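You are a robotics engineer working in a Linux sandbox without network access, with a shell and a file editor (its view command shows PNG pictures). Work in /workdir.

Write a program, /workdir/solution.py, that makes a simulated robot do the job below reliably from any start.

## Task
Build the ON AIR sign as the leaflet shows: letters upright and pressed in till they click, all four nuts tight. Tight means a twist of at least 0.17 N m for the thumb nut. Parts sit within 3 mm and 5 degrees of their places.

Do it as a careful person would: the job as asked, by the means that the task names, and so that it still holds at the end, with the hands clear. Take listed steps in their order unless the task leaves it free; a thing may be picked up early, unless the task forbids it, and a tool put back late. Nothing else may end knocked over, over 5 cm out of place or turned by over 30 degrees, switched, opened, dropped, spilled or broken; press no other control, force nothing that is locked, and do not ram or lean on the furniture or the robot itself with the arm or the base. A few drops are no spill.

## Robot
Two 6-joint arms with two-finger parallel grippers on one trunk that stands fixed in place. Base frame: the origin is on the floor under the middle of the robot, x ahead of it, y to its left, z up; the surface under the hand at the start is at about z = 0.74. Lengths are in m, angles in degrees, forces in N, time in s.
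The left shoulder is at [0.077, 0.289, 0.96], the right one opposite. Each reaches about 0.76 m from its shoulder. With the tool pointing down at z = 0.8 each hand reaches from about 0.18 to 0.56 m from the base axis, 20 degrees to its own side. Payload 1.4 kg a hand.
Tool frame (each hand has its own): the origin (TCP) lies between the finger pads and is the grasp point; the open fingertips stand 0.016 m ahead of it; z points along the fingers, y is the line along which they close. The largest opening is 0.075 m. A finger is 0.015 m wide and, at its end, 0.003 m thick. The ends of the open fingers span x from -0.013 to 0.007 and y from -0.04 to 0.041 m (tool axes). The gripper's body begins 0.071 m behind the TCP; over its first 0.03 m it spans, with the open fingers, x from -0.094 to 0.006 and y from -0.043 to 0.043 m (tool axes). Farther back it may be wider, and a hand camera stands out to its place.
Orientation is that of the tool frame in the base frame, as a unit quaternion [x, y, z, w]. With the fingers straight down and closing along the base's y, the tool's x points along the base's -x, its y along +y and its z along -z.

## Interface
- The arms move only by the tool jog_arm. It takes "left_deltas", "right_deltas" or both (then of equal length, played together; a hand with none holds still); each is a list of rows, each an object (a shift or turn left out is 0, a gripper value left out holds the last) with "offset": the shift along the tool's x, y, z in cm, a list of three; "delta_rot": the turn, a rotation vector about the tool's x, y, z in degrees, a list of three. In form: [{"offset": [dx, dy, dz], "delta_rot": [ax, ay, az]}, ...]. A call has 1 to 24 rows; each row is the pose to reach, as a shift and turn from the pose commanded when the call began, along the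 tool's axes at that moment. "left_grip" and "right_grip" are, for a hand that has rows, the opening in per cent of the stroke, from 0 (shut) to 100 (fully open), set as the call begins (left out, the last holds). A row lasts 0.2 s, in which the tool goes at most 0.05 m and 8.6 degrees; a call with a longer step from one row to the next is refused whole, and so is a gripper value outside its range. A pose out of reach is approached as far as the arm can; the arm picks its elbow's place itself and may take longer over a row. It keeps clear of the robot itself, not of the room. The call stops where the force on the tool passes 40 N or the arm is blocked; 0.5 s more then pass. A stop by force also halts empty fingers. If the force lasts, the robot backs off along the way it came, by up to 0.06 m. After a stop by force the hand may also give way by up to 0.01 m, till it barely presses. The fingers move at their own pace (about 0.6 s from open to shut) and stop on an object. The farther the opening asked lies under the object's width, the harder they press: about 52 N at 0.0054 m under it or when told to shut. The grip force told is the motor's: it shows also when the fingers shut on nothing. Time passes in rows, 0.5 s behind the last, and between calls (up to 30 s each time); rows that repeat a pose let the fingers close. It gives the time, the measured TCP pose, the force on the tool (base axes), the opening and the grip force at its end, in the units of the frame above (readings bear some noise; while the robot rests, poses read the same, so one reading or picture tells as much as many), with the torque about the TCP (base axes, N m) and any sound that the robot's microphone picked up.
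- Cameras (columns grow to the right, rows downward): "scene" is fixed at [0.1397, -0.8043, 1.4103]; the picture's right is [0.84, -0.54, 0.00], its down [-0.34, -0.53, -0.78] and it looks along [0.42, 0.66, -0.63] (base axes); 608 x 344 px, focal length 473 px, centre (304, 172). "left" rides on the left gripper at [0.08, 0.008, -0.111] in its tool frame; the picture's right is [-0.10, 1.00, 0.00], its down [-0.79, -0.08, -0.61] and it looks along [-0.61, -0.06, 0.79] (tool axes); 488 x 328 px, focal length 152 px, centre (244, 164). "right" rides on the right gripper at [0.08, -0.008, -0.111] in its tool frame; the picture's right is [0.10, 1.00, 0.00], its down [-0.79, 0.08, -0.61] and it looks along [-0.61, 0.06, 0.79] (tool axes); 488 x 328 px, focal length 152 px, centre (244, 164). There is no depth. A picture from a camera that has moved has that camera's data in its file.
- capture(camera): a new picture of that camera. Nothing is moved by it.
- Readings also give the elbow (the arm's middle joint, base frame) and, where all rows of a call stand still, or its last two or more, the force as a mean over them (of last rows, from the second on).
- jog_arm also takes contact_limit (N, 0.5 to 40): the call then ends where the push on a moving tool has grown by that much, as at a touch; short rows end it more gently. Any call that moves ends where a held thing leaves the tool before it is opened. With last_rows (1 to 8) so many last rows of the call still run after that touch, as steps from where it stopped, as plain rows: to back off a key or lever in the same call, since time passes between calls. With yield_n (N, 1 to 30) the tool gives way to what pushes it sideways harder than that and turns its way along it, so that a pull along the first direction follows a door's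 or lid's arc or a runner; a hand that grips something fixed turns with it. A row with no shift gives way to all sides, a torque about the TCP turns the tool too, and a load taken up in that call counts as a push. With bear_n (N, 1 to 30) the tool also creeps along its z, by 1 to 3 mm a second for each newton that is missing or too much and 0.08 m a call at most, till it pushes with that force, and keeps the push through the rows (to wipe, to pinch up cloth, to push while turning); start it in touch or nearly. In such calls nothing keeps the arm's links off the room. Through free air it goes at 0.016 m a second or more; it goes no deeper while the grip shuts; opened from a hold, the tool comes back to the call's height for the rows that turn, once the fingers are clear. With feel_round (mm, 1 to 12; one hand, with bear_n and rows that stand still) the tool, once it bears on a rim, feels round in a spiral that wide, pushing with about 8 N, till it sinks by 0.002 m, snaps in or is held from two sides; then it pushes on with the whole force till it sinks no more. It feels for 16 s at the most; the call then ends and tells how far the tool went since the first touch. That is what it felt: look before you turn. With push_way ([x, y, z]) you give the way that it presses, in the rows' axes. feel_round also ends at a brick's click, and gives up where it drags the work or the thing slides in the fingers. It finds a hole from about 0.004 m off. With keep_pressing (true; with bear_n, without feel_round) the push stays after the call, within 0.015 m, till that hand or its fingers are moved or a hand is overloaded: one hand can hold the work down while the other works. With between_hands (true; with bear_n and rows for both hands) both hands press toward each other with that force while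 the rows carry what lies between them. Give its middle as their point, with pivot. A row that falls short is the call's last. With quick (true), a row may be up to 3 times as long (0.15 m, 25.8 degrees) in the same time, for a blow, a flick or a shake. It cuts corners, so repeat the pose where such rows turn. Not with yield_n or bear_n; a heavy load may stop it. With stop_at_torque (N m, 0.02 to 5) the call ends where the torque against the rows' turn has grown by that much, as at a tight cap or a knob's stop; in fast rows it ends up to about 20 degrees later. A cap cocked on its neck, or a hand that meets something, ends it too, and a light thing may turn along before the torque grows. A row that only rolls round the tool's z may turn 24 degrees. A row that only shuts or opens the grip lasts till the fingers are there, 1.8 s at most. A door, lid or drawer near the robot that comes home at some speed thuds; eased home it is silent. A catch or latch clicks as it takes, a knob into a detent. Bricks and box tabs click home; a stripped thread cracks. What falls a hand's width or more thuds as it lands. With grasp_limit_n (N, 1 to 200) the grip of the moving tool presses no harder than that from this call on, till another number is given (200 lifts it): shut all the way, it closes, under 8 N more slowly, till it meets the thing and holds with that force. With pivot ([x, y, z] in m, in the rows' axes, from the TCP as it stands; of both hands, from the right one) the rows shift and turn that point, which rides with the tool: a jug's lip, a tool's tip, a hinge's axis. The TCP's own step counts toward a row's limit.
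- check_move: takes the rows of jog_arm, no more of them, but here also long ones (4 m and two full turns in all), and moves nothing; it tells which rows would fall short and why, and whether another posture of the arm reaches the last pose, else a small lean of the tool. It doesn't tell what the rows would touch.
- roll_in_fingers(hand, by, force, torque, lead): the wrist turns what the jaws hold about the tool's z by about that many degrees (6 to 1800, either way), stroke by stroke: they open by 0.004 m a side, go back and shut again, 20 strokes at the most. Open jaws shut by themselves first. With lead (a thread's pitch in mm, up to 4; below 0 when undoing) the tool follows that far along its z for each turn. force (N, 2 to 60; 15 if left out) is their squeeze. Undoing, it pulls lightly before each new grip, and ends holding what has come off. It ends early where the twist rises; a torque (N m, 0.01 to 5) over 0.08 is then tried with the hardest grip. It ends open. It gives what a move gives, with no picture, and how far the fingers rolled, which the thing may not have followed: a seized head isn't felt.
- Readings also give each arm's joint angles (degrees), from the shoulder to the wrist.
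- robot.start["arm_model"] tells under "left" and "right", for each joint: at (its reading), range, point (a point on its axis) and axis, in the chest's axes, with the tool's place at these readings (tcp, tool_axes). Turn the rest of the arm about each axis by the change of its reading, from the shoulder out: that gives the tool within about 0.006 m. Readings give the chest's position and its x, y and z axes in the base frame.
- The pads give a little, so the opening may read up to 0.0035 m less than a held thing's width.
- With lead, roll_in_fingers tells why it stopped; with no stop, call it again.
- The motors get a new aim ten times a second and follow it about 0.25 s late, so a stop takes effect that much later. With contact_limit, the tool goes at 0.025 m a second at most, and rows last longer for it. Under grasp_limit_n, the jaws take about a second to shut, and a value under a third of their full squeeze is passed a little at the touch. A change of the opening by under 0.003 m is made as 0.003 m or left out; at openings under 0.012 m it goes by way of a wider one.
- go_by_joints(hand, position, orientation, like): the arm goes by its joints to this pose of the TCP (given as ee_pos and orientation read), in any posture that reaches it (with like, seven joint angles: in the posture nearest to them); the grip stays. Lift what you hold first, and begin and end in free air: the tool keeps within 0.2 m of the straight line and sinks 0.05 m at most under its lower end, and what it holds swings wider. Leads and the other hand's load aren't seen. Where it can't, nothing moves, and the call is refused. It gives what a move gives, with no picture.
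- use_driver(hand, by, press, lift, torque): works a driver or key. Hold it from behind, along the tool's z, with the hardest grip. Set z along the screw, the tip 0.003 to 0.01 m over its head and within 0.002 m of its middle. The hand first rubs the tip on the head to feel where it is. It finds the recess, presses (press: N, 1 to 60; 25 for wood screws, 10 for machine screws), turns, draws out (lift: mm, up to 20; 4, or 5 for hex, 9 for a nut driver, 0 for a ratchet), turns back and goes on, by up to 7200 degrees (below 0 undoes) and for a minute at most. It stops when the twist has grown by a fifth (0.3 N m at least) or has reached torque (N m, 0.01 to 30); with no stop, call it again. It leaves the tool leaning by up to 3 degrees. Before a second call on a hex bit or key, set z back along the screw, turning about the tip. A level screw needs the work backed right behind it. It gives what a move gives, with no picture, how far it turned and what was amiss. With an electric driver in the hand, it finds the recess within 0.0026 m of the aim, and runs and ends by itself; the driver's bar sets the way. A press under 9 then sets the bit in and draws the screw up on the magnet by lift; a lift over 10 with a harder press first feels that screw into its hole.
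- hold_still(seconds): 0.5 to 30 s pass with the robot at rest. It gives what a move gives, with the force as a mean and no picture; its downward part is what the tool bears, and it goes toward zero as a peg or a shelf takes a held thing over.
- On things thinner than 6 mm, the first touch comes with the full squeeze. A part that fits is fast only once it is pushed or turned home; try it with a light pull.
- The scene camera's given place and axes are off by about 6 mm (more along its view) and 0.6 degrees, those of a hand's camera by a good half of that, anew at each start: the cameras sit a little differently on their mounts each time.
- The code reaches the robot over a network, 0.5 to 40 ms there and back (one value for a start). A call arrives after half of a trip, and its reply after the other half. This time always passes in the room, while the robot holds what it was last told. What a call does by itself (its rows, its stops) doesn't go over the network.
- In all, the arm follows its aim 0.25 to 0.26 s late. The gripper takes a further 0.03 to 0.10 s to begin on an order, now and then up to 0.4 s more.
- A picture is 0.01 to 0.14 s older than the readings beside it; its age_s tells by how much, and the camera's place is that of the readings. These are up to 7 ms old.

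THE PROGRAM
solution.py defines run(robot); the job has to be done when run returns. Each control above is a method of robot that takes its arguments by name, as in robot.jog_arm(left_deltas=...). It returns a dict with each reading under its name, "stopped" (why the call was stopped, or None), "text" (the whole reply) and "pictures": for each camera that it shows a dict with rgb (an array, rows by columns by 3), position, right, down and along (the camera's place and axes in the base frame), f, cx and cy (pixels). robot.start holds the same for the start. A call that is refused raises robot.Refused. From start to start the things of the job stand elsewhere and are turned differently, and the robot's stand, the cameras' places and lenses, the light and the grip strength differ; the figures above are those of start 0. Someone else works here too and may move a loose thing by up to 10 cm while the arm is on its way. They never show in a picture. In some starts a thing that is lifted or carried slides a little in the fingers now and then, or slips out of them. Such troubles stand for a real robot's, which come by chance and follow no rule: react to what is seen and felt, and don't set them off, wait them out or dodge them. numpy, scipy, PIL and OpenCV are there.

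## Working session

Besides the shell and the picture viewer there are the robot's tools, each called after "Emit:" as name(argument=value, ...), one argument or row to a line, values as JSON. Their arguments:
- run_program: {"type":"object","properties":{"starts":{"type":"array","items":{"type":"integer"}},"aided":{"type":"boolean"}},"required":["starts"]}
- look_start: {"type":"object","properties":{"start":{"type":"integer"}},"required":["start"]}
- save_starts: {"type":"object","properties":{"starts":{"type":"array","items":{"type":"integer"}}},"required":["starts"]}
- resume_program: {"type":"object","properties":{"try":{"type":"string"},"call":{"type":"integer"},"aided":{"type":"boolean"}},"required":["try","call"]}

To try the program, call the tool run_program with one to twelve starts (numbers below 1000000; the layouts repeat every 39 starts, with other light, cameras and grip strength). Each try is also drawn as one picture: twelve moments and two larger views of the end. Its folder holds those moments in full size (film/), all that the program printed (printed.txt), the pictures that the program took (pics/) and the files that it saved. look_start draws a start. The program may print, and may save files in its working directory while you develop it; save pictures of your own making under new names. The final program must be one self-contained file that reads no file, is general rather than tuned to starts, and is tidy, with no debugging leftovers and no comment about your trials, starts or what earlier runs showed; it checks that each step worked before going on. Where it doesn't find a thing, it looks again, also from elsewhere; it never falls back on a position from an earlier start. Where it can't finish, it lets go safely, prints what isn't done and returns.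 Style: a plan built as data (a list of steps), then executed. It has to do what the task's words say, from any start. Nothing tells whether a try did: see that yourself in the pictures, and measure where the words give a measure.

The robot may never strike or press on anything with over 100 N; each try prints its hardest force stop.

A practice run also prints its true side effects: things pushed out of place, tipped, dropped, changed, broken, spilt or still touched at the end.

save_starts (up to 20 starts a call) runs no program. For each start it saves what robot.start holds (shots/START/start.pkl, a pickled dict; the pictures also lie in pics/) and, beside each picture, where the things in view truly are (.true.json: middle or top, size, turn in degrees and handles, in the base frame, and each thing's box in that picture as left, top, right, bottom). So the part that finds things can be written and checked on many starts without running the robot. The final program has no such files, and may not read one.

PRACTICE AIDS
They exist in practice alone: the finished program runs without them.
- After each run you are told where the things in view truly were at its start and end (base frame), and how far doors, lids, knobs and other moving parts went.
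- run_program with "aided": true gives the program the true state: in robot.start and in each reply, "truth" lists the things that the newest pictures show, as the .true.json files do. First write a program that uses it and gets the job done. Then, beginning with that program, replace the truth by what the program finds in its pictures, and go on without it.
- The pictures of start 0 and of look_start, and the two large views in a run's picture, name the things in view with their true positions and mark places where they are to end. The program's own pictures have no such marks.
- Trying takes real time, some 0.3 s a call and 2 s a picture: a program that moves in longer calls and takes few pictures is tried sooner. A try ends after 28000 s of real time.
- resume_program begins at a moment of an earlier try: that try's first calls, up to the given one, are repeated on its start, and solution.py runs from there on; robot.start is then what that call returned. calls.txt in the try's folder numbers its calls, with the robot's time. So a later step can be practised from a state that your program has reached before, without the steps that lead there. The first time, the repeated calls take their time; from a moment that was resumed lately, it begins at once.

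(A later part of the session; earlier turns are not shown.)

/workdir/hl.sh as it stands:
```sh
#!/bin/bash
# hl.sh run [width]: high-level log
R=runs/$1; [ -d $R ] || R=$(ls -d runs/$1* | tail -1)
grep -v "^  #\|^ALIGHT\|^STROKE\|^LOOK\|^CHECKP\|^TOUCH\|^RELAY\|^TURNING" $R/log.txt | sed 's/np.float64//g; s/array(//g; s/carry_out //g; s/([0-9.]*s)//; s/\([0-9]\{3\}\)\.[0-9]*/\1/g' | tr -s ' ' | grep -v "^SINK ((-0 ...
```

```bash
cd /workdir && ./hl.sh 071_start90 | sed -n 1,60p; ./hl.sh 071_start91 | grep -n -B6 -A10 "stopped on its way down" | head -60
```

```text
=====STEP 0 find the case and the parts cpu 1 real 0 sim 0.0
=====STEP 1 press in the letter O cpu 30 real 184 sim 61.7
TAKE ('left', 'O', -17, [363, 320, 742]), 'lean 0') 
PICK ('left', 'O', -17, 0.042, [-0.09, 2.06, 1.44, -0.43, 0.75, -0.05])) 
PUT_DOWN ([360, 260, 749]), 'lean 0', 'tool lean 17') 
RECOVERED [('I', [279, 184], 9), ('R', [405, 179], 12), ('N', [498, 290], 8), ('A', [586, 138], 14), ('sleeve', [245, -230], 6), ('sleeve', [312, -301], 8), ('sleeve', [4
TAKE ('left', 'O', -17, [359, 258, 742]), 'lean 0') 
PICK ('left', 'O', -17, 0.042, [ 0.01, 0.09, -0.4 , -1.15, 0.56, -0.46])) 
PUT_DOWN ([360, 259, 749]), 'lean 0', 'tool lean 17') 
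RECOVERED [('I', [278, 184], 15), ('R', [405, 177], 17), ('N', [499, 290], 11), ('A', [585, 141], 18), ('sleeve', [245, -230], 9), ('sleeve', [312, -301], 12), ('sleeve',
TAKE ('left', 'O', -17, [360, 259, 742]), 'lean 0') 
PICK ('left', 'O', -17, 0.042, [ 0.14, 0.44, -0.68, -0.05, 0.67, 0.12])) 
SETBACK the arm was stopped on its way down < g touch g sink go
PUT_DOWN ([258, -60.72, 749]), 'lean 0', 'tool lean 17') 
RECOVERED [('I', [279, 184], 19), ('R', [405, 179], 22), ('N', [499, 286], 14), ('A', [585, 140], 22), ('sleeve', [245, -230], 11), ('sleeve', [313, -301], 14), ('sleeve'
TAKE ('right', 'O', 0, [259, -60.73, 740]), 'lean 0') 
PICK ('right', 'O', 0, 0.042, [-0.21, 0.93, -0.19, -0.49, -0.14, 0.16])) 
LOWER [ 0.42 0.09 -0.1 0.28 0.25 0.04] 
=====STEP 2 press in the letter N cpu 74 real 479 sim 391
TAKE ('left', 'N', 17, [498 , 288, 741]), 'lean 0') 
PICK ('left', 'N', 17, 0.052, [-0.24, -0.08, 1.23, 0.14, -0.56, -0.32])) 
LOWER [ 1.66 -0.56 2.04 0.53 -0.81 0.01] 
=====STEP 3 press in the letter A cpu 77 real 577 sim 482
TAKE ('left', 'A', 0, [586, 139, 741]), 'lean 0') 
PICK ('left', 'A', 0, 0.042, [-0.03, -0.5 , 3.73, -0.64, 0.74, -0.32])) 
LOWER [-1. -1.05 1.74 -0.69 0.46 -0.15] 
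=====STEP 4 press in the letter I cpu 80 real 656 sim 563
TAKE ('left', 'I', 0, [278, 183, 741]), 'lean 0') 
PICK ('left', 'I', 0, 0.052, [-1.96, 0.13, 1.42, 0.26, 1.31, 0.99])) 
LOWER [-1.04 1.34 0.36 0.61 -0.46 -0.07] 
=====STEP 5 press in the letter R cpu 82 real 724 sim 641
TAKE ('left', 'R', 0, [403, 177, 741]), 'lean 0') 
PICK ('left', 'R', 0, 0.052, [-0.02, 0.21, 1.53, 0.81, -1.46, -0.66])) 
LOWER [ 2.01 -0.59 2.52 -0.12 -0.01 0.27] 
=====STEP 6 put a sleeve on stud 1 cpu 85 real 801 sim 722
TAKE ('right', 'sleeve', 0, [ 311, -301, 741]), 'lean 0') 
PICK ('right', 'sleeve', 0, 0.018, [ 0.87, 0.16, 0.39, -0. , 0. , -0. ])) 
LOWER [-0.34 -0.12 28.51 -0.16 0.13 -0.07] 
=====STEP 7 put a sleeve on stud 2 cpu 87 real 834 sim 758
TAKE ('right', 'sleeve', 0, [ 443, -403, 741]), 'lean 0') 
PICK ('right', 'sleeve', 0, 0.018, [ 3.02, 0.13, 2.75, 0. , -0. , -0. ])) 
LOWER [-0.51 -0.08 27.42 -0.06 -0.09 -0.15] 
=====STEP 8 put a sleeve on stud 3 cpu 89 real 874 sim 794
TAKE ('right', 'sleeve', 0, [ 244, -230, 742]), 'lean 0') 
PICK ('right', 'sleeve', 0, 0.018, [ 0.72, 0.3 , 1.84, 0. , 0. , -0. ])) 
LOWER [ 0.09 -0.16 27.71 -1.35 0.48 -0.14] 
=====STEP 9 put a sleeve on stud 4 cpu 91 real 909 sim 828
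TAKE ('right', 'sleeve', -5, [ 468, -326, 741]), 'lean 0') 
PICK ('right', 'sleeve', -5, 0.018, [ 2.34, -0.1 , 1.74, 0. , 0. , 0. ])) 
LOWER [-0.01 -0.79 26.05 -1.22 -0.42 0.3 ] 
=====STEP 10 lay the cover over the studs cpu 93 real 956 sim 868
COVERWAY right [ 20. -46.78 0. -89.75 -7.85 7.85] 0
COVER left [ 3.66 -2.21 96.21 -1.51 44.43 -173] holes z [32.48 67.03 36.99 71.54] TRUE cover case []
COVER left [ 2.04 -5.36 88.17 -0.62 43.6 -174] holes z [26. 59.85 28.08 61.94] TRUE cover case []
COVER left [ 0.43 -9.71 59.17 11.37 -2.15 -2.87] holes z [16.62 2.37 27.08 12.83] TRUE cover case []
COVER right [ 0.16 -9.61 59.51 11.45 -2.06 -2.91] holes z [17.28 2.93 27.2 12.85] TRUE cover case []
COVER right [ 0.23 -9.53 59.53 11.43 -2.03 -2.9 ] holes z [17.36 3.04 27.13 12.81] TRUE cover case []
COVER right [-0.01 -8.69 59.58 11.19 -2.1 -2.57] holes z [16.94 2.92 27.34 13.32] TRUE cover case []
COVER right [-0.45 -5.12 53.24 0.08 -2.6 -1.68] holes z [ 1.48 1.34 16.15 16.01] TRUE cover case []
COVER right [-1.3 -1.09 53.08 -0.05 -2.61 -0.3 ] holes z [ 1.19 1.24 15.92 15.97] TRUE cover case []
41-TAKE ('right', 'sleeve', -17, [ 400, -199, 742]), 'lean 0') 
42-PICK ('right', 'sleeve', -17, 0.018, [ 1.84, 0.07, -0.68, -0. , 0. , 0. ])) 
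43-PUT_DOWN ([ 398, -199 , 750 ]), 'lean 0', 'tool lean 17') 
44-RECOVERED [('nut', [415, -333], 13), ('nut', [731, -47], 21), ('nut', [432, -389], 13), ('sleeve', [380, -522], 7), ('nut', [566, -406], 11), ('sleeve', [536, -519], 8), 
45-TAKE ('right', 'sleeve', -17, [ 379, -521, 741]), 'lean 0') 
46-PICK ('right', 'sleeve', -17, 0.018, [-0.3 , -0.04, 0.02, -0. , 0. , 0. ])) 
47:SETBACK the arm was stopped on its way down < g touch g sink go
48-PUT_DOWN ([418, 40.01, 750 ]), 'lean 0', 'tool lean 17') 
49-RECOVERED [('nut', [418, -330], 17), ('nut', [732, -46], 25), ('nut', [434, -387], 16), ('nut', [567, -403], 15), ('sleeve', [537, -517], 10), ('sleeve', [400, -198], 11)
50-TAKE ('left', 'sleeve', 0, [418, 42.1 , 741]), 'lean 0') 
51-PICK ('left', 'sleeve', 0, 0.018, [-0.06, -0.3 , 0.84, 0. , -0. , -0. ])) 
52-LOWER [ 0.68 1.02 29.35 -0.57 0.05 -0.38] 
53-=====STEP 8 put a sleeve on stud 3 cpu 95 real 998 sim 925
54-TAKE ('right', 'sleeve', 0, [ 402, -195, 741]), 'lean 0') 
55-PICK ('right', 'sleeve', 0, 0.018, [ 1.44, 0.12, 1.61, 0. , 0. , -0. ])) 
56-LOWER [ 1.05 -0.81 26.12 -1.39 -0.12 0.14] 
57-=====STEP 9 put a sleeve on stud 4 cpu 97 real 1050 sim 968
```

```bash
cd /workdir && awk '/STEP 1 /{f=1} /RECOVERED/{if(f){c++; if(c==1) exit}} f' runs/071_start90/log.txt | cut -c1-230 | head -70; cat rp.py dev.py | head -150
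```

```text
=====STEP 1 press in the letter O cpu 30 real 184 sim 61.7
CHECKPOINT s1 40
  #41 86.8 jog_ l n=1 {'grasp_limit_n': 200, 'left_grip': 80.0} [279.2 429.5 926.8] F [0.93, 0.56, 0.16] w 0.0598 T 0.01 
  #42 89.0 jog_ l n=8  [357.4 322.4 797.8] F [-1.64, -0.12, 0.57] w 0.0598 T -0.04 
  #43 capture 19
LOOK case [-0.39  0.16  0.23  0.03] (0.4s)
  #44 91.1 jog_ l n=3  [355.  321.2 773.8] F [-0.9, 0.2, 0.4] w 0.0598 T -0.02 
  #45 92.8 jog_ l n=6  [350.  321.2 758.7] F [-0.2, 0.1, 0.8] w 0.0598 T 0.01 
  #46 94.0 jog_ l n=3  [354.1 321.  772.1] F [-0.7, 0.8, -1.1] w 0.0598 T 0.01 
  #47 95.9 jog_ l n=7  [353.8 321.4 759. ] F [0.01, -0.06, 0.5] w 0.0598 T 0.02 
ALIGHT (True, array([1.06, 0.72])) (3.9s)
  #48 98.1 jog_ l n=8  [353.2 321.3 752.9] F [2.5, -0.12, 6.37] w 0.0598 T -0.03 
SINK ((-0.005, -0.009, -0.013), np.float64(1.1), np.float64(6.37)) (1.2s)
TOUCH left None h 1.1 toolxy [0.52 1.  ] yaw 0.1 rock 1.0 elbow 100 (5.2s)
  #49 99.3 jog_ l n=3  [356.5 320.7 777. ] F [-0.7, -0.4, -0.3] w 0.0598 T -0.03 
  #50 101.2 jog_ l n=7  [352.3 320.7 760.2] F [0.25, -0.11, 0.21] w 0.0598 T -0.02 
ALIGHT (True, array([1.44, 0.79])) (1.9s)
  #51 102.5 jog_ l n=1 {'grasp_limit_n': 35, 'left_grip': 0.0} [351.8 320.3 759.1] F [0.24, 0.27, 0.68] w 0.0411 T 0.0 
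  #52 capture 20
LOOK case [ 0.75  0.17  0.   -0.07] held O [-5.76  0.09 22.8 ] in case [388.37  28.71   2.39] lean 0.9 (0.5s)
TAKE ('left', 'O', -17, array([363.03, 320.01, 742.71]), 'lean 0') (3.4s)
PICK ('left', 'O', -17, 0.042, array([-0.09,  2.06,  1.44, -0.43,  0.75, -0.05])) (23.4s)
CHECKPOINT r52 52
  #53 104.4 jog_ l n=6  [354.5 320.6 799. ] F [-0.2, -0.3, -1.0] w 0.0411 T 0.0 
  #54 106.0 jog_ l n=5  [351.1 257.2 777.6] F [-0.6, -0.4, 0.4] w 0.0411 T 0.01 
  #55 capture 21
LOOK case [-0.21  0.35 -0.02 -0.05] held O [-5.72  0.1  22.59] in case [328.48  27.38  20.63] lean 1.0 (0.6s)
  #56 107.3 jog_ l n=3  [352.3 258.3 779.6] F [-1.8, -0.2, 0.7] w 0.0411 T -0.04 
  #57 109.1 jog_ l n=6  [350.5 257.5 764.6] F [-0.08, -0.14, 0.32] w 0.0411 T -0.04 
ALIGHT (True, array([1.23, 0.16])) (2.6s)
  #58 111.0 jog_ l n=7  [350.2 258.4 758.8] F [0.63, -0.05, 4.73] w 0.0411 T 0.01 
SINK ((-0.005, -0.009, -0.013), np.float64(0.8), np.float64(4.73)) (1.7s)
TOUCH left O h 0.8 toolxy [1.22 1.01] yaw -0.2 rock 1.0 elbow 100 (4.3s)
  #59 111.9 jog_ l n=2  [350.1 258.4 758.8] F [0.95, -0.26, 3.95] w 0.0411 T 0.01 
  #60 112.8 jog_ l n=1 {'grasp_limit_n': 200, 'left_grip': 80.0} [352.3 258.  755.5] F [0.33, -0.14, 1.63] w 0.0598 T -0.01 
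  #61 114.4 jog_ l n=5  [354.3 258.7 786.9] F [0.0, 0.8, -0.4] w 0.0598 T 0.01 
PUT_DOWN (array([360.78, 260.96, 749.45]), 'lean 0', 'tool lean 17') (9.0s)
  #62 116.7 jog_ l n=9  [266.9 424.3 927. ] F [1.13, 0.46, 0.39] w 0.0598 T 0.03 
  #63 118.4 jog_ l n=6  [250.5 407.8 928.4] F [1.35, 0.41, 0.29] w 0.0598 T 0.03 
  #64 capture 22
LOOK case [-1.02 -0.19 -0.94 -0.15] (0.9s)
  #65 120.9 jog_ l n=9  [471.5 413.  919.9] F [-2.4, -0.64, -0.38] w 0.0598 T -0.04 
  #66 capture 23
LOOK  (0.4s)
  #67 123.1 jog_ l n=8  [579.7 283.6 923. ] F [-1.26, -0.02, 0.06] w 0.0598 T 0.04 
  #68 capture 24
LOOK  (0.5s)
  #69 125.1 jog_ l n=7  [522.9 142.5 929.8] F [-1.54, 0.03, -0.17] w 0.0598 T 0.05 
  #70 capture 25
LOOK  (1.2s)
  #71 128.4 jog_ l n=11  [373.3  94.1 920.9] F [1.69, -1.72, 0.17] w 0.0598 T 0.0 
  #72 capture 26
LOOK case [-0.49  0.57 -0.56 -0.15] (0.5s)
  #73 131.2 jog_ l n=11  [386.6  68.5 930.4] F [-1.62, 1.26, -0.36] w 0.0598 T 0.01 
  #74 capture 27
LOOK case [ 1.   -0.49 -0.55  0.1 ] (0.6s)
  #75 134.7 jog_ l n=14  [266.9 427.2 925.2] F [1.68, 0.37, 0.34] w 0.0598 T 0.0 
  #76 136.4 jog_ r n=6  [ 256.2 -394.7  929.3] F [0.23, -0.22, 0.49] w 0.0751 T -0.04 
  #77 capture 28
LOOK case [ 0.44 -0.7  -1.2   0.17] (0.5s)
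  #78 138.8 jog_ r n=9  [ 478.  -405.2  914.7] F [-2.41, 0.57, -0.69] w 0.0751 T 0.06 
  #79 capture 29
LOOK  (0.4s)
  #80 140.8 jog_ r n=7  [ 582.9 -279.2  915.7] F [-3.38, 0.5, -0.36] w 0.0751 T 0.04 
  #81 capture 30
LOOK  (0.4s)
  #82 142.8 jog_ r n=7  [ 527.5 -143.7  924.8] F [-2.17, -0.62, -0.48] w 0.0751 T 0.01 
  #83 capture 31
LOOK  (0.8s)
  #84 145.8 jog_ r n=11  [ 383.1 -103.8  918.7] F [1.36, 0.78, 0.22] w 0.0751 T 0.0 
"""replay: h,arm,view=look(run,k)"""
import pickle,glob,core,dbg,numpy as np,cv2
from core import *
from PIL import Image
class U(pickle.Unpickler):
    def persistent_load(s,n): return getattr(core,n)
def state(run,tag):
    h=U(open(f'/workdir/runs/{run}/ck/{tag}.pkl','rb')).load()[1];b=h.bench.__dict__
    if 'slid' not in b: b.update(slid=np.zeros(3),moved=np.zeros(3),decoys=collections.defaultdict(list),missing=collections.defaultdict(list),surveyed=True)
    return h
def look(run,k):
    h=state(run,k);f=[x for x in sorted(glob.glob(f'/workdir/runs/{run}/pics/*.png'),key=lambda x:int(x.split('/')[-1].split('_')[0])) if '/000_' not in x][k-1-len(glob.glob(f'/workdir/runs/{run}/ck/[0-9]*.pkl'))]
    arm=h.arms[h.cam=='right'];p=dict(h.meta,rgb=np.array(Image.open(f).convert('RGB')))
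    v=View(p,arm.tool@arm.mount,arm.tool,arm.opening,arm.joints,arm.slack);v.raw=p["rgb"]
    return h,arm,v
def mm(T):
    s=as_step(T);return np.r_[1000*s[:3],s[3:]]
import pickle,time,os,sys,traceback
np.set_printoptions(precision=2,suppress=True,linewidth=220)
LOG=open('log.txt','w');os.makedirs('ck',exist_ok=True)
def say(*a):
    print(*a,file=LOG,flush=True)
class Spy:
    """counts calls, logs replies"""
    def __init__(s,robot): s.r=robot;s.n=0;s.shots=0;s.hands=None;s.start=robot.start;s.Refused=robot.Refused;s.truth=robot.start.get('truth')
    def __getattr__(s,k):
        if k.startswith('__') or k=='r': raise AttributeError(k)
        f=getattr(s.r,k)
        def g(**kw):
            r=f(**kw);s.n+=1
            if r.get('truth'): s.truth=r['truth']
            t=r['text']
            if k!='capture':
                h=kw.get('hand') or ('left' if 'left_deltas' in kw else 'right')
                o={a:b for a,b in kw.items() if 'deltas' not in a and a not in('hand','push_way')}
                head=' | '.join(l for l in t.split('\n') if not l.startswith(('time_s','left_','right_','chest ','stops so far','left joints allow','right joints allow')))
                say(f'  #{s.n} {r["time_s"]:.1f} {k[:4]} {h[0]} n={len(kw.get(h+"_deltas",[]))}',o or '',1000*np.array(r[h+'_ee_pos']),'F',r.get(h+'_mean force',r[h+'_wrist_force']),'w',r[h+'_gripper_width'],'T',r[h+'_ft_torque'][2],head[:400])
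            else:
                s.shots+=1;say(f'  #{s.n} capture {s.shots}')
                if s.hands: s.hands.truth=s.truth;s.hands.cam=kw['camera'];s.hands.meta={k:v for k,v in r['pictures'][kw['camera']].items() if k!='rgb'};save(s.hands,s.shots,True)
            return r
        return g
def save(h,tag,quiet=False):
    r=h.robot;h.robot=None
    for a in h.arms: a.robot=None
    class P(pickle.Pickler):
        def persistent_id(s,o): return o.__name__ if isinstance(o,type) and globals().get(o.__name__) is o and o.__module__==Hands.__module__ else None
    with open(f'ck/{tag}.pkl','wb') as f: P(f).dump((r.n,h))
    if not quiet: say('CHECKPOINT',tag,r.n)
    h.robot=r
    for a in h.arms: a.robot=r
def restore(robot,path):
    import pickle as pk
    class U(pk.Unpickler):
        def persistent_load(s,n): return globals()[n]
    n,h=U(open(path,'rb')).load();robot.n=n;h.robot=robot
    for a in h.arms: a.robot=robot
    robot.hands=h
    return h
def mm(T): 
    s=as_step(T);return np.r_[1000*s[:3],s[3:]]
NAMES=dict(zip('ONAIR',['red','orange','yellow','green','blue']))|{'sleeve':'spacer','nut':'thumb','case':'sign case','cover':'clear cover'}
def true(robot,kind): return [(t['centre'],t['yaw'],t['tilt'],t['foot_top_z']) for t in robot.truth or [] if t['name'].startswith(NAMES[kind])]
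def traced(cls,name,show):
    f=getattr(cls,name)
    def g(*a,**k):
        t=time.time();r=f(*a,**k)
        try: say(name.upper(),show(r,*a),'(%.1fs)'%(time.time()-t))
        except Exception as e: say(name,'show failed',repr(e))
        return r
    setattr(cls,name,g)
def _way(r,h,part,*a): return (part.kind,place_of(part.pose)[:2],round(float(r[0]),1))+((r[1].name,r[2].pitch,r[2].width,place_of(r[3])[:2]) if r[1] else ())
traced(Hands,'relay_way',_way)
def _look(r,h,arm):
    o=[] if r[1] is h.bench.case else ['case',mm(inverse(h.bench.case)@r[1])[[0,1,2,5]]]
    if arm.load:
        T=arm.tool@arm.load.pose;o+=['held',arm.load.kind,1000*place_of(arm.load.pose),'in case',mm(inverse(r[1])@T)[:3],'lean %.1f'%lean_of(T)]
        tr=true(h.robot,arm.load.kind);tc=true(h.robot,'case')
        if tr and tc:
            C=shift(*tc[0][0][:2],TABLE)@turn(Z,yaw_of(r[1]));t=min(tr,key=lambda t:norm(np.array(t[0])-place_of(T)))
            o+=['true',1000*carry(inverse(C),[*t[0][:2],t[3][0]]),t[2]]
    return ' '.join(map(str,o))
traced(Hands,'look',_look)
traced(Hands,'pick',lambda r,h,arm,part,hold:(arm.name,part.kind,hold.pitch,hold.width,mm(hold.pose@arm.load.pose)))
def _touch(r,d,*a):
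    arm=d.arm;m=inverse(d.goal)@arm.tool;e=1000*(carry(arm.tool,d.points)-carry(d.goal,d.points)).mean(0)
    return '%s %s h %.1f toolxy %s yaw %.1f rock %.1f elbow %.0f'%(arm.name,arm.load and arm.load.kind,1000*r,e[:2]@arm.tool[:2,:2],as_step(m)[5],d.rock,arm.joints[2])
traced(Descent,'touch',_touch)
traced(Descent,'alight',lambda r,d,tol,height=0.0:(r,1000*d.arm.miss(d.pose(height,d.rock),d.points)))
traced(Hands,'lower',lambda r,h,arm,seat,lip:mm(inverse(h.bench.case@seat)@arm.tool@arm.load.pose))
traced(Hands,'drag_way',lambda r,h,part:(part.kind,place_of(part.pose)[:2])+((round(r[0],1),r[1].name,'tilt %.0f'%(180-lean_of(r[2])),1000*r[3][:2]) if len(r)>1 else ()))
traced(Hands,'take',lambda r,h,d,part,pose,hold:(d.arm.name,part.kind,hold.pitch,1000*place_of(pose),'lean %.0f'%lean_of(pose)))
traced(Bench,'see_stray_ring',lambda r,b,*a:[(p.kind,1000*p.middle,'lean %.0f'%lean_of(p.pose),p.sightings) for p in b.loose if p.astray])
traced(Hands,'inspect',lambda r,h,p,v:(p.kind,1000*p.middle,'lean %.0f'%lean_of(p.pose),[(t[0],t[2]) for t in true(h.robot,p.kind) if norm(t[0]-p.middle)<.04]))
traced(Hands,'salvage_way',lambda r,h,p,a:(r[0].name,r[1].pitch,r[1].width))
traced(Hands,'put_down',lambda r,h,a,t:(1000*h.bench.loose[-1].middle,'lean %.0f'%lean_of(h.bench.loose[-1].pose),'tool lean %.0f'%(180-lean_of(t))))
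traced(Descent,'sink',lambda r,d,hs,e:(hs,round(1000*r,1),d.arm.force[2]))
```

```bash
cd /workdir && cat src/a_geometry.py
```

```text
"""Builds the ON AIR sign: five letter tiles, four sleeves, the clear cover, four thumb nuts.

The hand cameras first calibrate both arms on the sign case and find the parts. Each part is then
picked, measured in the fingers, set on its place by sight and feel, and checked.
Poses are 4 x 4 matrices in the base frame; lengths are in metres and angles in degrees.
"""
import collections
import functools
import itertools
from dataclasses import dataclass

import cv2
import numpy as np
from scipy import ndimage, spatial, special
from scipy.spatial.transform import Rotation

# ---------------------------------------------------------------------------------------------
# Poses
# ---------------------------------------------------------------------------------------------

X, Y, Z = 0, 1, 2


def turn(axis, degrees):
    """The pose (or poses) turned about one of the axes."""
    angle = np.radians(degrees)
    pose = np.zeros(np.shape(angle) + (4, 4))
    i, j = (axis + 1) % 3, (axis + 2) % 3
    pose[..., axis, axis] = pose[..., 3, 3] = 1.0
    pose[..., i, i] = pose[..., j, j] = np.cos(angle)
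    pose[..., j, i], pose[..., i, j] = np.sin(angle), -np.sin(angle)
    return pose


def shift(x=0.0, y=0.0, z=0.0):
    pose = np.eye(4)
    pose[:3, 3] = x, y, z
    return pose


def frame(rotation, position):
    pose = shift(*position)
    pose[:3, :3] = rotation
    return pose


def small_motion(step):
    """The pose for three shifts followed by a rotation vector in degrees."""
    return frame(Rotation.from_rotvec(step[3:], degrees=True).as_matrix(), step[:3])


def as_step(pose):
    """The inverse of small_motion, for one pose or several."""
    rotation = Rotation.from_matrix(pose[..., :3, :3]).as_rotvec(degrees=True)
    return np.concatenate([pose[..., :3, 3], rotation], axis=-1)


def inverse(pose):
    return np.linalg.inv(pose)


def carry(pose, points):
    """Points given in the frame of a pose (or of several), in the outer frame."""
    return np.asarray(points) @ np.swapaxes(pose[..., :3, :3], -1, -2) + (
        pose[..., None, :3, 3] if pose.ndim > 2 else pose[:3, 3])


def place_of(pose):
    return pose[..., :3, 3]


def yaw_of(pose):
    return np.degrees(np.arctan2(pose[1, 0], pose[0, 0]))


def lean_of(pose):
    """How far the z axis of a pose (or of several) leans from the vertical."""
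    return np.degrees(np.arccos(np.clip(pose[..., 2, 2], -1, 1)))


def wrapped(degrees, period=360.0):
    return (degrees + period / 2) % period - period / 2


def norm(vectors):
    return np.linalg.norm(vectors, axis=-1)


def flat_gap(a, b):
    """The distance between two poses, seen from above."""
    return norm(a[:2, 3] - b[:2, 3])


def between(a, b, count):
    """Poses in even steps from a (left out) to b."""
    step = as_step(inverse(a) @ b)
    return np.array([a @ small_motion(step * (i + 1) / count) for i in range(count)])


def box_corners(low, high):
    return np.array(list(itertools.product(*zip(low, high))), float)


def circle(radius, z, count=24):
    angle = np.linspace(0, 2 * np.pi, count, endpoint=False)
    return np.c_[radius * np.cos(angle), radius * np.sin(angle), np.full(count, z)]


def along(line, spacing):
    """Points about `spacing` apart on a polyline, and the line's direction at each."""
    points, directions = [], []
    for a, b in zip(line[:-1], line[1:]):
        count = max(1, round(norm(b - a) / spacing))
        points.append(a + np.outer((np.arange(count) + 0.5) / count, b - a))
        directions.append(np.tile((b - a) / (norm(b - a) + 1e-12), (count, 1)))
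    return np.vstack(points), np.vstack(directions)


# ---------------------------------------------------------------------------------------------
# The kit. Each part's origin is under its middle; x runs along the words, y up the letters.
# ---------------------------------------------------------------------------------------------

TABLE, TABLE_EDGE = 0.74, 0.175
CASE_TOP = 0.022
CASE = box_corners((-0.180, -0.054, 0.0043), (0.180, 0.054, CASE_TOP))
POCKET_FLOOR = 0.018
POCKETS = {"O": -0.116, "N": -0.064, "A": 0.012, "I": 0.064, "R": 0.116}
PADS = np.array([(x, y, 0.0181) for x in (-0.00836, 0.00836) for y in (-0.0132, 0.0132)])
PAD_WIDTH = 0.008
STUDS = [(x, y) for x in (-0.162, 0.162) for y in (0.036, -0.036)]
STUD_TOP = 0.057
STUD = box_corners((-0.003, -0.003, 0), (0.003, 0.003, STUD_TOP))
THREAD_START, THREAD_PITCH = 0.052, 0.001

TILE_HEIGHT = 0.014
TILE = box_corners((-0.021, -0.026, 0), (0.021, 0.026, TILE_HEIGHT))
TUBE_HEIGHT = 0.0169
TUBE_WIDTH = 0.0052
STROKES_MM = {
    "O": [[(12 * np.cos(a), 18 * np.sin(a)) for a in np.linspace(0, 2 * np.pi, 25)]],
    "N": [[(-11, -18), (-11, 18), (11, -18), (11, 18)]],
    "A": [[(-13, -18), (0, 18), (13, -18)], [(-8.5, -6), (8.5, -6)]],
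    "I": [[(0, -18), (0, 18)], [(-8, 18), (8, 18)], [(-8, -18), (8, -18)]],
    "R": [[(-11, -18), (-11, 18), (2, 18), (8, 15.5), (11, 9), (8, 2), (2, -1), (-11, -1)],
          [(-1, -1), (11, -18)]],
}
STROKES = {letter: [np.c_[np.array(line) / 1000, np.full(len(line), TUBE_HEIGHT)] for line in lines]
           for letter, lines in STROKES_MM.items()}
SAME_UPSIDE_DOWN = "ONI"
LETTER_COLOURS = {"O": (0.95, 0.37, 0.37), "N": (1.05, 0.65, 0.35), "A": (1.12, 1.03, 0.42),
                  "I": (0.43, 0.87, 0.52), "R": (0.40, 0.68, 1.09)}
BRASS = (1.0, 0.65, 0.15)


@dataclass(frozen=True)
class Ring:
    """A round part with a bore; below `waist` it narrows to the radius of its collar."""
    radius: float
    height: float
    bore: float
    waist: float = 0.0
    collar: float = 0.0

    @property
    def drums(self):
        """Its cylinders from the foot up, each as a radius and the heights of both ends."""
        return [(self.collar, 0, self.waist)] * (self.waist > 0) + [(self.radius, self.waist, self.height)]

    def lowest(self, pose):
        """The height of its lowest point in a pose."""
        return min(carry(pose, circle(radius, z))[:, Z].min() for radius, *ends in self.drums for z in ends)


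RINGS = {"sleeve": Ring(0.009, 0.020, 0.0035), "nut": Ring(0.0123, 0.015, 0.003, 0.004, 0.007)}

COVER_THICKNESS = 0.005
COVER_WEIGHT = 2.3
COVER = box_corners((-0.180, -0.054, -COVER_THICKNESS / 2), (0.180, 0.054, COVER_THICKNESS / 2))
PANE = box_corners((-0.1755, -0.0495, COVER_THICKNESS / 2), (0.1755, 0.0495, COVER_THICKNESS / 2))[::2]
BORDER = [box_corners((*low, COVER[0, 2]), (*high, COVER[-1, 2])) * (sign, sign, 1) for sign in (-1, 1)
          for low, high in (((-0.18, 0.049), (0.18, 0.054)), ((0.175, -0.054), (0.18, 0.054)))]
COVER_IN_STAND = shift(z=0.062) @ turn(X, -90)
COVER_SEAT = CASE_TOP + RINGS["sleeve"].height
NUT_SEAT = 0.046
STAND = box_corners((-0.102, -0.028, 0), (0.102, 0.028, 0.024))
STAND_BAR = box_corners((-0.078, -0.012, 0), (0.078, 0.012, 0.008))
STAND_PIECES = [STAND_BAR] + [box_corners((x - 0.012, -0.028, 0), (x + 0.012, 0.028, 0.024)) for x in (-0.09, 0.09)]
LEAFLET = box_corners((0, -0.215, 0), (0.04, 0.215, 0.305))
LEAFLET_LEAN = 30

# ---------------------------------------------------------------------------------------------
# The arms as built. Joints: base, shoulder, elbow, wrist pitch, wrist yaw, wrist roll.
# ---------------------------------------------------------------------------------------------

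SIDES = {"left": 1.0, "right": -1.0}
UPPER_ARM, FOREARM, WRIST, HAND = (0, 0, 0.264), (0.245, 0, 0.06), (0, 0, -0.074), (-0.044, 0, -0.1663)
JOINT_LOW = np.array([-100.0, -88, 19, -88, 2, -118])
JOINT_HIGH = np.array([100.0, 118, 175, 88, 178, 118])
DOWN = turn(Y, 180)
STROKE = 0.075


def foot_of(side):
    return np.array([0.06, 0.3 * side, 0.96])


def forward(side, joints):
    """The tool pose, and the places of shoulder, elbow, wrist pitch and wrist yaw."""
    q = np.moveaxis(np.asarray(joints, float), -1, 0)
    shoulder = shift(*foot_of(side)) @ turn(Z, -side * q[0]) @ shift(0.02)
    elbow = shoulder @ turn(Y, q[1]) @ shift(*UPPER_ARM)
    pitch = elbow @ turn(Y, q[2] - 90) @ shift(*FOREARM)
    yaw = pitch @ turn(Y, q[3] - 90) @ shift(*WRIST)
    tool = yaw @ turn(X, side * (q[4] - 90)) @ turn(Z, side * q[5]) @ shift(*HAND) @ DOWN
    return tool, np.stack([place_of(link) for link in (shoulder, elbow, pitch, yaw)], axis=-2)


def backward(side, tool):
    """The joint angles for a tool pose (or several); NaN where it is out of reach."""
    wrist = tool @ DOWN @ inverse(shift(*HAND))
    x, y, z = np.moveaxis(place_of(wrist) - foot_of(side), -1, 0)
    heading = np.degrees(np.arctan2(y, x))
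    local = turn(Z, -heading) @ wrist
    yaw = np.arcsin(np.clip(-local[..., 1, 2], -1, 1))
    pitch = np.arctan2(local[..., 0, 2], local[..., 2, 2])
    roll = np.arctan2(local[..., 1, 0], local[..., 1, 1])
    out, up = np.hypot(x, y) - 0.02 - WRIST[2] * np.sin(pitch), z - WRIST[2] * np.cos(pitch)
    upper, fore = norm(UPPER_ARM), norm(FOREARM)
    cosine = (out ** 2 + up ** 2 - upper ** 2 - fore ** 2) / (2 * upper * fore)
    bend = np.arccos(np.where(np.abs(cosine) < 1, cosine, np.nan))
    shoulder = np.degrees(np.arctan2(out, up) - np.arctan2(fore * np.sin(bend), upper + fore * cosine))
    elbow = np.degrees(bend + np.arctan2(FOREARM[2], FOREARM[0]))
    return np.stack([-side * heading, shoulder, elbow, np.degrees(pitch) - shoulder - elbow + 180,
                     90 + side * np.degrees(yaw), side * np.degrees(roll)], axis=-1)


def joint_room(joints):
    """Degrees left to the nearest joint limit; negative where a pose cannot be reached."""
    room = np.minimum(joints - JOINT_LOW, JOINT_HIGH - joints).min(axis=-1)
    return np.nan_to_num(room, nan=-99.0)


def strain(joints):
    """How awkward postures are; infinite where they cannot be taken."""
    room = joint_room(joints)
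    cost = np.clip(10 - room, 0, 10) * 0.3 + np.clip(50 - joints[..., 2], 0, 50) ** 2 * 0.008 + np.abs(joints[..., 5]) / 200
    return np.where(room > 2, cost, np.inf)


def gravity_load(side, joints):
    """The torque of the arm's own weight on each joint, roughly."""
    tool, links = forward(side, joints)
    shoulder, elbow, pitch, yaw = np.moveaxis(links, -2, 0)
    middles = [(shoulder + elbow) / 2, (elbow + pitch) / 2, (pitch + yaw) / 2, yaw + 0.06 * tool[..., :3, 2]]
    weights = [11.8, 9.8, 3.9, 8.8]
    heading = turn(Z, -side * np.asarray(joints)[..., 0])
    outward, across = heading[..., :3, 0], heading[..., :3, 1]
    load = np.zeros(np.shape(joints))
    for joint, pivot in enumerate((shoulder, elbow, pitch)):
        lever = sum(w * (middle - pivot) for w, middle in zip(weights[joint:], middles[joint:]))
        load[..., joint + 1] = (lever * outward).sum(-1)
    yaw_axis = np.cross(across, (pitch - yaw) / norm(WRIST))
    load[..., 4] = side * (np.cross(middles[3] - yaw, (0, 0, -weights[3])) * yaw_axis).sum(-1)
    return load


def camera_mount(side):
    """Where the hand camera is meant to sit in the tool frame."""
    right, down, ahead = (-0.0973 * side, 0.9953, 0), (-0.787, -0.0768 * side, -0.6122), (-0.6094, -0.0598 * side, 0.7906)
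    return frame(Rotation.from_matrix(np.array([right, down, ahead]).T).as_matrix(), (0.0803, 0.0079 * side, -0.1106))


# A finger's outline in the tool frame, with y counted outward from its gripping face.
FINGER_FRONT = np.array([(5.9, 3.5, 10), (6.2, 4.7, 2), (5.2, 7.4, -9), (6.5, 8.9, -17), (6.0, 14.5, -29),
                         (6.0, 20.8, -44)]) / 1000
FINGER_BACK = np.array([(-6.3, 0.2, 14), (-11.7, 0.2, 8), (-18.4, 0.2, 0), (-29.4, 1.0, -12),
                        (-39.8, 1.7, -23.5)]) / 1000
FINGER = np.array([(-8, 0, 17), (5, 0, 17), (-8, 3, 17), (5, 3, 17), (6, 22, -43), (6, 26, -71), (6, 0, -71),
                   (-94, 0, -71), (-94, 26, -71)]) / 1000
GRIPPER_BODY = box_corners((-0.094, -0.043, -0.101), (0.007, 0.043, -0.060))


def on_finger(points, sign, opening):
    """Points of a finger's outline in the tool frame, for the finger on one side."""
    return (points + (0, opening / 2, 0)) * (1, sign, 1)
```

```bash
cd /workdir && ./hl.sh 071_start91 200 | awk '/STEP 14/{f=1} f' | grep -v "^SINK\|^SEE_STRAY" | cut -c1-200 | head -90
```

```text
=====STEP 14 tighten a nut on stud 4 cpu 111 real 3031 sim 2125
DRAG_WAY ('nut', [ 0.73, -0.05]), (8.6), 'right', 'tilt 49', [ -0., -195])) 
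SETBACK the nut is not where it was < fit_nut fetch g pick find
RECOVERED [('nut', [730, -240], 1), ('nut', [730, -49], 3)]
INSPECT ('nut', [733, -45.85, 747]), 'lean 1', []) 
DRAG_WAY ('nut', [ 0.73, -0.05]), (20.7), 'left', 'tilt 63', [ 0., 195])) 
DRAG_WAY ('nut', [ 0.73, -0.05]), (20.7), 'left', 'tilt 63', [ 0., 195])) 
MAKE_ROOM False slid [0. 0. 0.] moved [0. 0. 0.] stand [ 649 -104 740 0. 0. 90.82] TRUE cover case []
SETBACK the nut is not where it was < fit_nut fetch g pick find
RECOVERED [('nut', [732, -51], 2)]
INSPECT ('nut', [732, -49.47, 747]), 'lean 1', []) 
DRAG_WAY ('nut', [ 0.73, -0.05]), (8.0), 'right', 'tilt 49', [ -0., -180])) 
SETBACK the nut is not where it was < fit_nut fetch g pick find
RECOVERED [('nut', [765, 651], 2)]
SETBACK there is no place to look from < fit_nut fetch salvage watch
RECOVERED [('nut', [608, 639], 2)]
INSPECT ('nut', [612, 634, 752]), 'lean 89', []) 
SALVAGE_WAY ('left', 47, 0.015) 
INSPECT ('nut', [604, 639, 752]), 'lean 89', []) 
SALVAGE_WAY ('left', 47, 0.015) 
SETBACK the nut is not in the fingers < g take g look gauge
RECOVERED [('nut', [720, 652], 2)]
SETBACK there is no place to look from < fit_nut fetch salvage watch
RECOVERED [('nut', [629, 662], 2)]
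INSPECT ('nut', [627, 653, 752]), 'lean 91', []) 
MAKE_ROOM False slid [0. 0. 0.] moved [0. 0. 0.] stand [ 649 -104 740 0. 0. 90.82] TRUE cover case []
SETBACK the fallen nut cannot be taken < fetch salvage g salvage_way cheapest
RECOVERED [('nut', [590, 680], 2)]
INSPECT ('nut', [584, 676, 752]), 'lean 90', []) 
SALVAGE_WAY ('left', 47, 0.0246) 
INSPECT ('nut', [586, 679, 752]), 'lean 90', []) 
SALVAGE_WAY ('left', 47, 0.0246) 
SETBACK the nut is not in the fingers < g take g look gauge
RECOVERED [('nut', [546, 678], 2)]
INSPECT ('nut', [558, 680, 752]), 'lean 89', []) 
SALVAGE_WAY ('left', 47, 0.0246) 
INSPECT ('nut', [559, 685, 752 ]), 'lean 90', []) 
SALVAGE_WAY ('left', 47, 0.0246) 
SETBACK the nut is not in the fingers < g take g look gauge
RECOVERED [('nut', [656, 652], 2)]
INSPECT ('nut', [662, 656, 752]), 'lean 91', []) 
MAKE_ROOM False slid [0. 0. 0.] moved [0. 0. 0.] stand [ 649 -104 740 0. 0. 90.82] TRUE cover case []
SETBACK the fallen nut cannot be taken < fetch salvage g salvage_way cheapest
RECOVERED [('nut', [520, 680], 2)]
INSPECT ('nut', [521, 682, 752]), 'lean 92', []) 
SALVAGE_WAY ('left', 47, 0.0246) 
INSPECT ('nut', [520 , 679, 752]), 'lean 91', []) 
SALVAGE_WAY ('left', 33, 0.0246) 
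SETBACK the nut is not in the fingers < g take g look gauge
RECOVERED [('nut', [628, 659], 2)]
INSPECT ('nut', [632, 664, 752]), 'lean 90', []) 
SALVAGE_WAY ('left', 47, 0.0246) 
INSPECT ('nut', [633, 658, 752]), 'lean 89', []) 
SALVAGE_WAY ('left', 47, 0.0246) 
SETBACK the nut is not in the fingers < g take g look gauge
```

```bash
cd /workdir && cat src/d_bench.py
```

```text
# ---------------------------------------------------------------------------------------------
# What is known of the table, kept up to date from the pictures
# ---------------------------------------------------------------------------------------------

def shape_of(kind):
    """The corners of a box round a part."""
    if kind in RINGS:
        ring = RINGS[kind]
        return box_corners((-ring.radius, -ring.radius, 0), (ring.radius, ring.radius, ring.height))
    return COVER if kind == "cover" else TILE * (1, 1, 1.35)


def radius_of(kind):
    return RINGS[kind].radius if kind in RINGS else norm(TILE[-1, :2])


BACKDROP = box_corners((0, -1, 0), (0.3, 1, 0.5))


@dataclass(eq=False)
class Part:
    """A part, the sharpness of the view that told its pose, how often it was seen, whether it may not stand
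    upright on the table, and whether its way up is unknown. A fitted part's pose is in the case's frame."""
    kind: str
    pose: np.ndarray
    sharpness: float = 0.0
    sightings: int = 1
    astray: bool = False
    doubtful: bool = False

    @property
    def middle(self):
        return carry(self.pose, shape_of(self.kind).mean(axis=0))


class Bench:
    """`stand` is the pose on the table under the standing cover's middle, `slid` how far the cover has been slid
    along its stand and `moved` how far the stand has been. `missing` tells where rings were lost, and
    `decoys` what has looked like a ring but was none."""

    def __init__(self, arms):
        self.calibration = Calibration(arms)
        self.case = None
        self.stand = None
        self.slid, self.moved = np.zeros(3), np.zeros(3)
        self.leaflet = None
        self.cover_in_stand = True
        self.cover = None
        self.loose = []
        self.fitted = []
        self.missing = collections.defaultdict(list)
        self.decoys = collections.defaultdict(list)
        self.surveyed = False
        self.unpressed = False
        self.bare = None
        self.depth = 0.0

    @property
    def letters(self):
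        return [part.kind for part in self.fitted if part.kind in POCKETS]

    def fitted_at(self, kind, seat):
        return next((part for part in self.fitted if part.kind == kind and flat_gap(part.pose, seat) < 0.01), None)

    def fixtures(self, but=None):
        """Case, studs, fitted parts and stand, each as a pose and the corners of a box."""
        things = [(self.case, CASE)] + [(self.case @ shift(*xy), STUD) for xy in STUDS]
        things += [(self.case @ part.pose, shape_of(part.kind)) for part in self.fitted if part is not but]
        if self.cover is not None and but != "cover":
            things.append((self.case @ self.cover, COVER))
        return things + [(shift(*-self.slid) @ self.stand, piece) for piece in STAND_PIECES if self.stand is not None]

    def shift_cover(self, slid, moved):
        self.stand, self.slid, self.moved = shift(*slid - self.slid + moved - self.moved) @ self.stand, slid, moved

    def veils(self):
        """The corners of the cover while it is in its stand."""
        return [carry(self.stand @ COVER_IN_STAND, COVER)] if self.cover_in_stand and self.stand is not None else []

    def obstacles(self, but=None):
        if self.case is None:
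            return []
        things = self.fixtures(but) + [(part.pose, shape_of(part.kind)) for part in self.loose if part is not but]
        if self.cover_in_stand and self.stand is not None and but != "cover":
            things.append((self.stand @ COVER_IN_STAND, COVER + 0.004 * np.sign(COVER)))
        things += [(self.leaflet, LEAFLET)] * (self.leaflet is not None)
        return things + [(shift(self.depth + 0.04, 0, TABLE) @ turn(Y, 30), BACKDROP)]

    def room_at(self, spots, but=None):
        """How far spots on the table (x and y) lie from the nearest thing."""
        things = [carry(pose, surface_points(corners, 0.01))[:, :2] for pose, corners in self.obstacles(but)[:-1]]
        return np.minimum(spatial.KDTree(np.vstack(things)).query(spots)[0], self.depth + 0.05 - spots[..., 0])

    def level_at(self, spots):
        """The height of what a ring would come to rest on at spots (x and y)."""
        tops = [(shift(*-self.slid) @ self.stand, STAND_BAR), (self.case, CASE)]
        tops += [(self.case @ part.pose, TILE * (1, 1, 1.15)) for part in self.fitted if part.kind in POCKETS]
        level = np.full(spots.shape[:-1], TABLE)
        for pose, corners in tops + ([] if self.cover is None else [(self.case @ self.cover, COVER)]):
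            level[(np.abs((spots - pose[:2, 3]) @ pose[:2, :2]) < corners[-1, :2]).all(axis=-1)] = pose[2, 3] + corners[-1, 2]
        return level

    def see_case(self, arm, view, hiding=(), cover=None):
        """Fits the case where a view shows enough of it, and returns its pose as that view has it."""
        cover = self.case @ self.cover if cover is None and self.cover is not None else cover
        covered = cover is not None
        others = list(hiding) + [carry(self.case @ part.pose, shape_of(part.kind)) for part in self.fitted if part.kind in RINGS]
        others += [carry(cover, strip) for strip in BORDER if covered] + self.veils()
        doubt = self.calibration.doubt(arm, view) * 4 + spread((0.002, 0.002, 3e-4), (0.05, 0.05, 0.5))
        reaches = (12, 8, 5, 3, 2, 1.5) if doubt[:3, :3].trace() > 0.008 ** 2 else (5, 3, 2, 1.5)
        fit = fit_case(view, self.calibration.case, doubt, self.letters, others, reaches, covered)
        if fit.seen.sum() < 24 or view.sharpness(place_of(fit.pose)) < 0.15:
            return None
        if min(fit.share(), fit.share(slice(1, None)) if fit.seen[1:].sum() >= 12 else 1) < (0.5 if covered else 0.65):
            doubt = doubt + spread((0.006, 0.006, 0), (0, 0, 2))
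            fit = max((fit_case(view, self.calibration.case @ shift(*by), doubt, self.letters, others, (12, 8, 5, 3, 2, 1.5), covered)
                       for by in np.vstack([np.zeros(3), circle(0.004, 0, 4), circle(0.012, 0, 4)])), key=lambda fit: fit.agreed.sum())
            if fit.share() < 0.8:
                fit = find_case(view, 0.1, self.letters) if fit.seen[1:].sum() > 24 else None
            if fit is None:
                return None
        stayed, slid = self.calibration.surprise(arm, view, fit)
        if stayed > 5.5:
            slight = norm(carry(fit.pose, CASE) - carry(self.calibration.case, CASE)).max() < 0.015 and fit.share() > 0.85
            if slid > 7 or (fit.agreed[1:].sum() < 20 and not slight):
                return None
            self.calibration.loosen_case(*(0.006, 1.5) if slight else (0.05, 20, fit.pose))
        pose = self.calibration.update(arm, view, fit)
        self.case = self.calibration.case
        return pose

    def see_parts(self, view, forget=True):
        """Notes the loose parts in a view, and may forget those that it plainly does not show."""
        shapes = [carry(*thing) for thing in self.fixtures()] + [carry(self.leaflet @ shift(z=0.04), LEAFLET[:4])]
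        clear = view.hiding(shapes)
        found = find_tiles(view, [letter for letter in POCKETS if letter not in self.letters], clear)
        tiles = found + [(part.kind, part.pose) for part in self.loose if part.kind in POCKETS and
                         part.kind not in dict(found)]
        clear_of_tiles = view.hiding(shapes + [carry(pose, TILE) for _, pose in tiles])
        wanted = [kind for kind in RINGS if sum(part.kind == kind for part in self.fitted) < len(STUDS)]
        unseen = list(self.loose)
        for kind in wanted:
            found += find_rings(view, kind, clear_of_tiles, [part.pose for part in unseen if part.kind == kind and
                                                             part.sightings > 1 and not part.astray])
        for kind, pose in found:
            sharpness = view.sharpness(place_of(pose))
            twins = [part for part in unseen if part.kind == kind and flat_gap(part.pose, pose) < 0.016]
            if not twins:
                fallen = self.surveyed and kind in RINGS
                self.loose.append(Part(kind, pose, sharpness, astray=fallen, doubtful=fallen))
                continue
            part = min(twins, key=lambda twin: flat_gap(twin.pose, pose))
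            unseen.remove(part)
            part.sightings += 1
            if (sharpness > 0.7 * part.sharpness or sharpness > 0.5) and not part.astray:
                part.pose, part.sharpness = pose, sharpness
        clear = view.hiding(shapes + self.veils())
        for part in [part for part in unseen if forget and not (part.astray and part.sightings > 1)]:
            plain = view.sees(view.project(carry(part.pose, shape_of(part.kind))), clear, 8).all()
            if plain and view.sharpness(place_of(part.pose)) > min(0.4, max(0.27, part.sharpness)):
                part.sightings = min(part.sightings - 1, 1) if view.sharpness(place_of(part.pose)) < 0.6 else 0
        self.loose = [part for part in self.loose if part.sightings > 0]
        self.depth = max([self.depth] + [part.pose[0, 3] for part in self.loose if part.sightings > 1])

    def see_studs(self, looks):
        """Notes the rings on the studs that most of these views, each with its case, show."""
        kind, height = ("sleeve", CASE_TOP) if self.cover is None else ("nut", THREAD_START)
        for stud, place in enumerate(STUDS):
            votes = [ring_on_stud(kind, stud, *look) for look in looks]
            if votes.count(True) > 2 * votes.count(False) + 1 and not self.fitted_at(kind, shift(*place)):
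                self.fitted.append(Part(kind, shift(*place, height)))

    def see_stray_tiles(self, views):
        """Notes the tiles that are missing from the table and that these views show elsewhere."""
        sure = [part.kind for part in self.loose if part.sightings > 1] + self.letters
        strays = {}
        for view in views:
            for kind, pose in find_tiles(view, [letter for letter in POCKETS if letter not in sure], view.gripper, True):
                strays.setdefault(kind, []).append(Part(kind, pose, view.sharpness(place_of(pose)), 2, astray=True, doubtful=True))
        strays = [max(parts, key=lambda part: part.sharpness) for parts in strays.values()]
        strays = [part for part in strays if part.pose[2, 3] > TABLE + 0.008]
        self.loose = [part for part in self.loose if part.kind not in [stray.kind for stray in strays]] + strays

    def ring_spots(self, views, kind):
        """These views with masks of what is known, and the other places in them that look like a ring of a kind."""
        rings = [(part.kind, part.pose) for part in self.loose if not part.doubtful]
        rings += [(part.kind, self.case @ part.pose) for part in self.fitted if part.kind in RINGS]
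        shapes = [carry(pose, shape_of(other)) for other, pose in rings] + [carry(self.case @ shift(*xy), STUD * (2, 2, 1)) for xy in STUDS]
        shapes += [carry(shift(*-self.slid) @ self.stand, piece) for piece in STAND_PIECES] + [carry(self.leaflet @ shift(z=0.04), LEAFLET[:4])]
        looks = [(view, view.hiding(shapes)) for view in views]
        return looks, stray_spots(looks, kind, self.level_at)

    def at_stud(self, point):
        return norm(carry(inverse(self.case), point)[:2] - STUDS).min() < 0.011

    def see_stray_ring(self, views, kind):
        """If a ring of a kind is missing, notes what in these views is likeliest to be it."""
        def likelihood(spot, score):
            way = min((norm(spot[:2] - place) for place in self.missing[kind]), default=0)
            return score - min(3 * way, 0.5) - sum(weight for decoy, weight in self.decoys[kind] if norm((spot - decoy)[:2]) < 0.018)

        guesses = [(part.middle, 0.9) for part in self.loose if part.kind == kind and part.doubtful]
        self.loose = [part for part in self.loose if part.kind != kind or not part.doubtful]
        if sum(part.kind == kind for part in self.loose + self.fitted) >= len(STUDS):
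            return
        (looks, spots), strays = self.ring_spots(views, kind), []
        for spot, score in sorted(guesses + spots, key=lambda pair: -likelihood(*pair))[:6]:
            plain = [view for view, hidden in looks if view.sees(view.project(spot), hidden, 3)]
            pose, unexplained = see_tumbled(sorted(plain, key=lambda view: -view.sharpness(spot))[:2], kind, spot, self.level_at)
            stray = Part(kind, pose, sightings=2, astray=True, doubtful=True)
            strays += [(likelihood(spot, score) - unexplained, stray)] * (pose is not None and not self.at_stud(stray.middle))
        if strays:
            self.loose.append(max(strays, key=lambda pair: pair[0])[1])

    def fit_stand(self, views, pose):
        """Moves the stand from a pose until its cover fits these views. Returns how many marks agree, and the pose."""
        covariance, agreed = spread((0.012, 3e-4, 0.006), (0.2, 2, 0.1)), 0
        for view in views:
            hiding = [carry(self.case, CASE), carry(shift(*-self.slid) @ pose, STAND)]
            fit = fit_cover(view, COVER, pose @ COVER_IN_STAND, covariance + spread(3e-4, 0.05), hiding, (5, 3, 2, 1.5))
            if fit.agreed.sum() >= 15 and fit.share() > 0.4:
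                pose = shift(*place_of(fit.pose)[:2], TABLE) @ turn(Z, yaw_of(fit.pose))
                covariance = inverse(inverse(covariance) + 0.1 * fit.information)
                agreed += fit.agreed.sum()
        return agreed, pose

    def see_stand(self, views):
        """Finds the cover in its stand where it was or, with several views, anywhere. Tells whether it did."""
        starts = [self.stand, find_stand(views) if len(views) > 1 else None]
        agreed, pose = max((self.fit_stand(views, start) for start in starts if start is not None), key=lambda fit: fit[0], default=(0, None))
        if agreed >= 25:
            self.stand, self.depth = pose, max(self.depth, carry(pose, COVER)[:, 0].max())
        return agreed >= 25

    def see_table(self, views):
        """Maps where these views show bare table."""
        plans = [Plan(view, TABLE, 0.005) for view in views]
        bare = np.zeros(plans[0].seen.shape, bool)
        for plan in plans:
            rgb = plan.draw(plan.view.rgb)
            bare |= plan.seen & (rgb.min(axis=2) > 0.62) & (np.ptp(rgb, axis=2) < 0.1)
        room = ndimage.distance_transform_edt(np.pad(bare, 1))[1:-1, 1:-1] * plans[0].cell
        self.bare = plans[0].low + 4 * plans[0].cell * np.argwhere(room[::4, ::4] > 0.04)
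```

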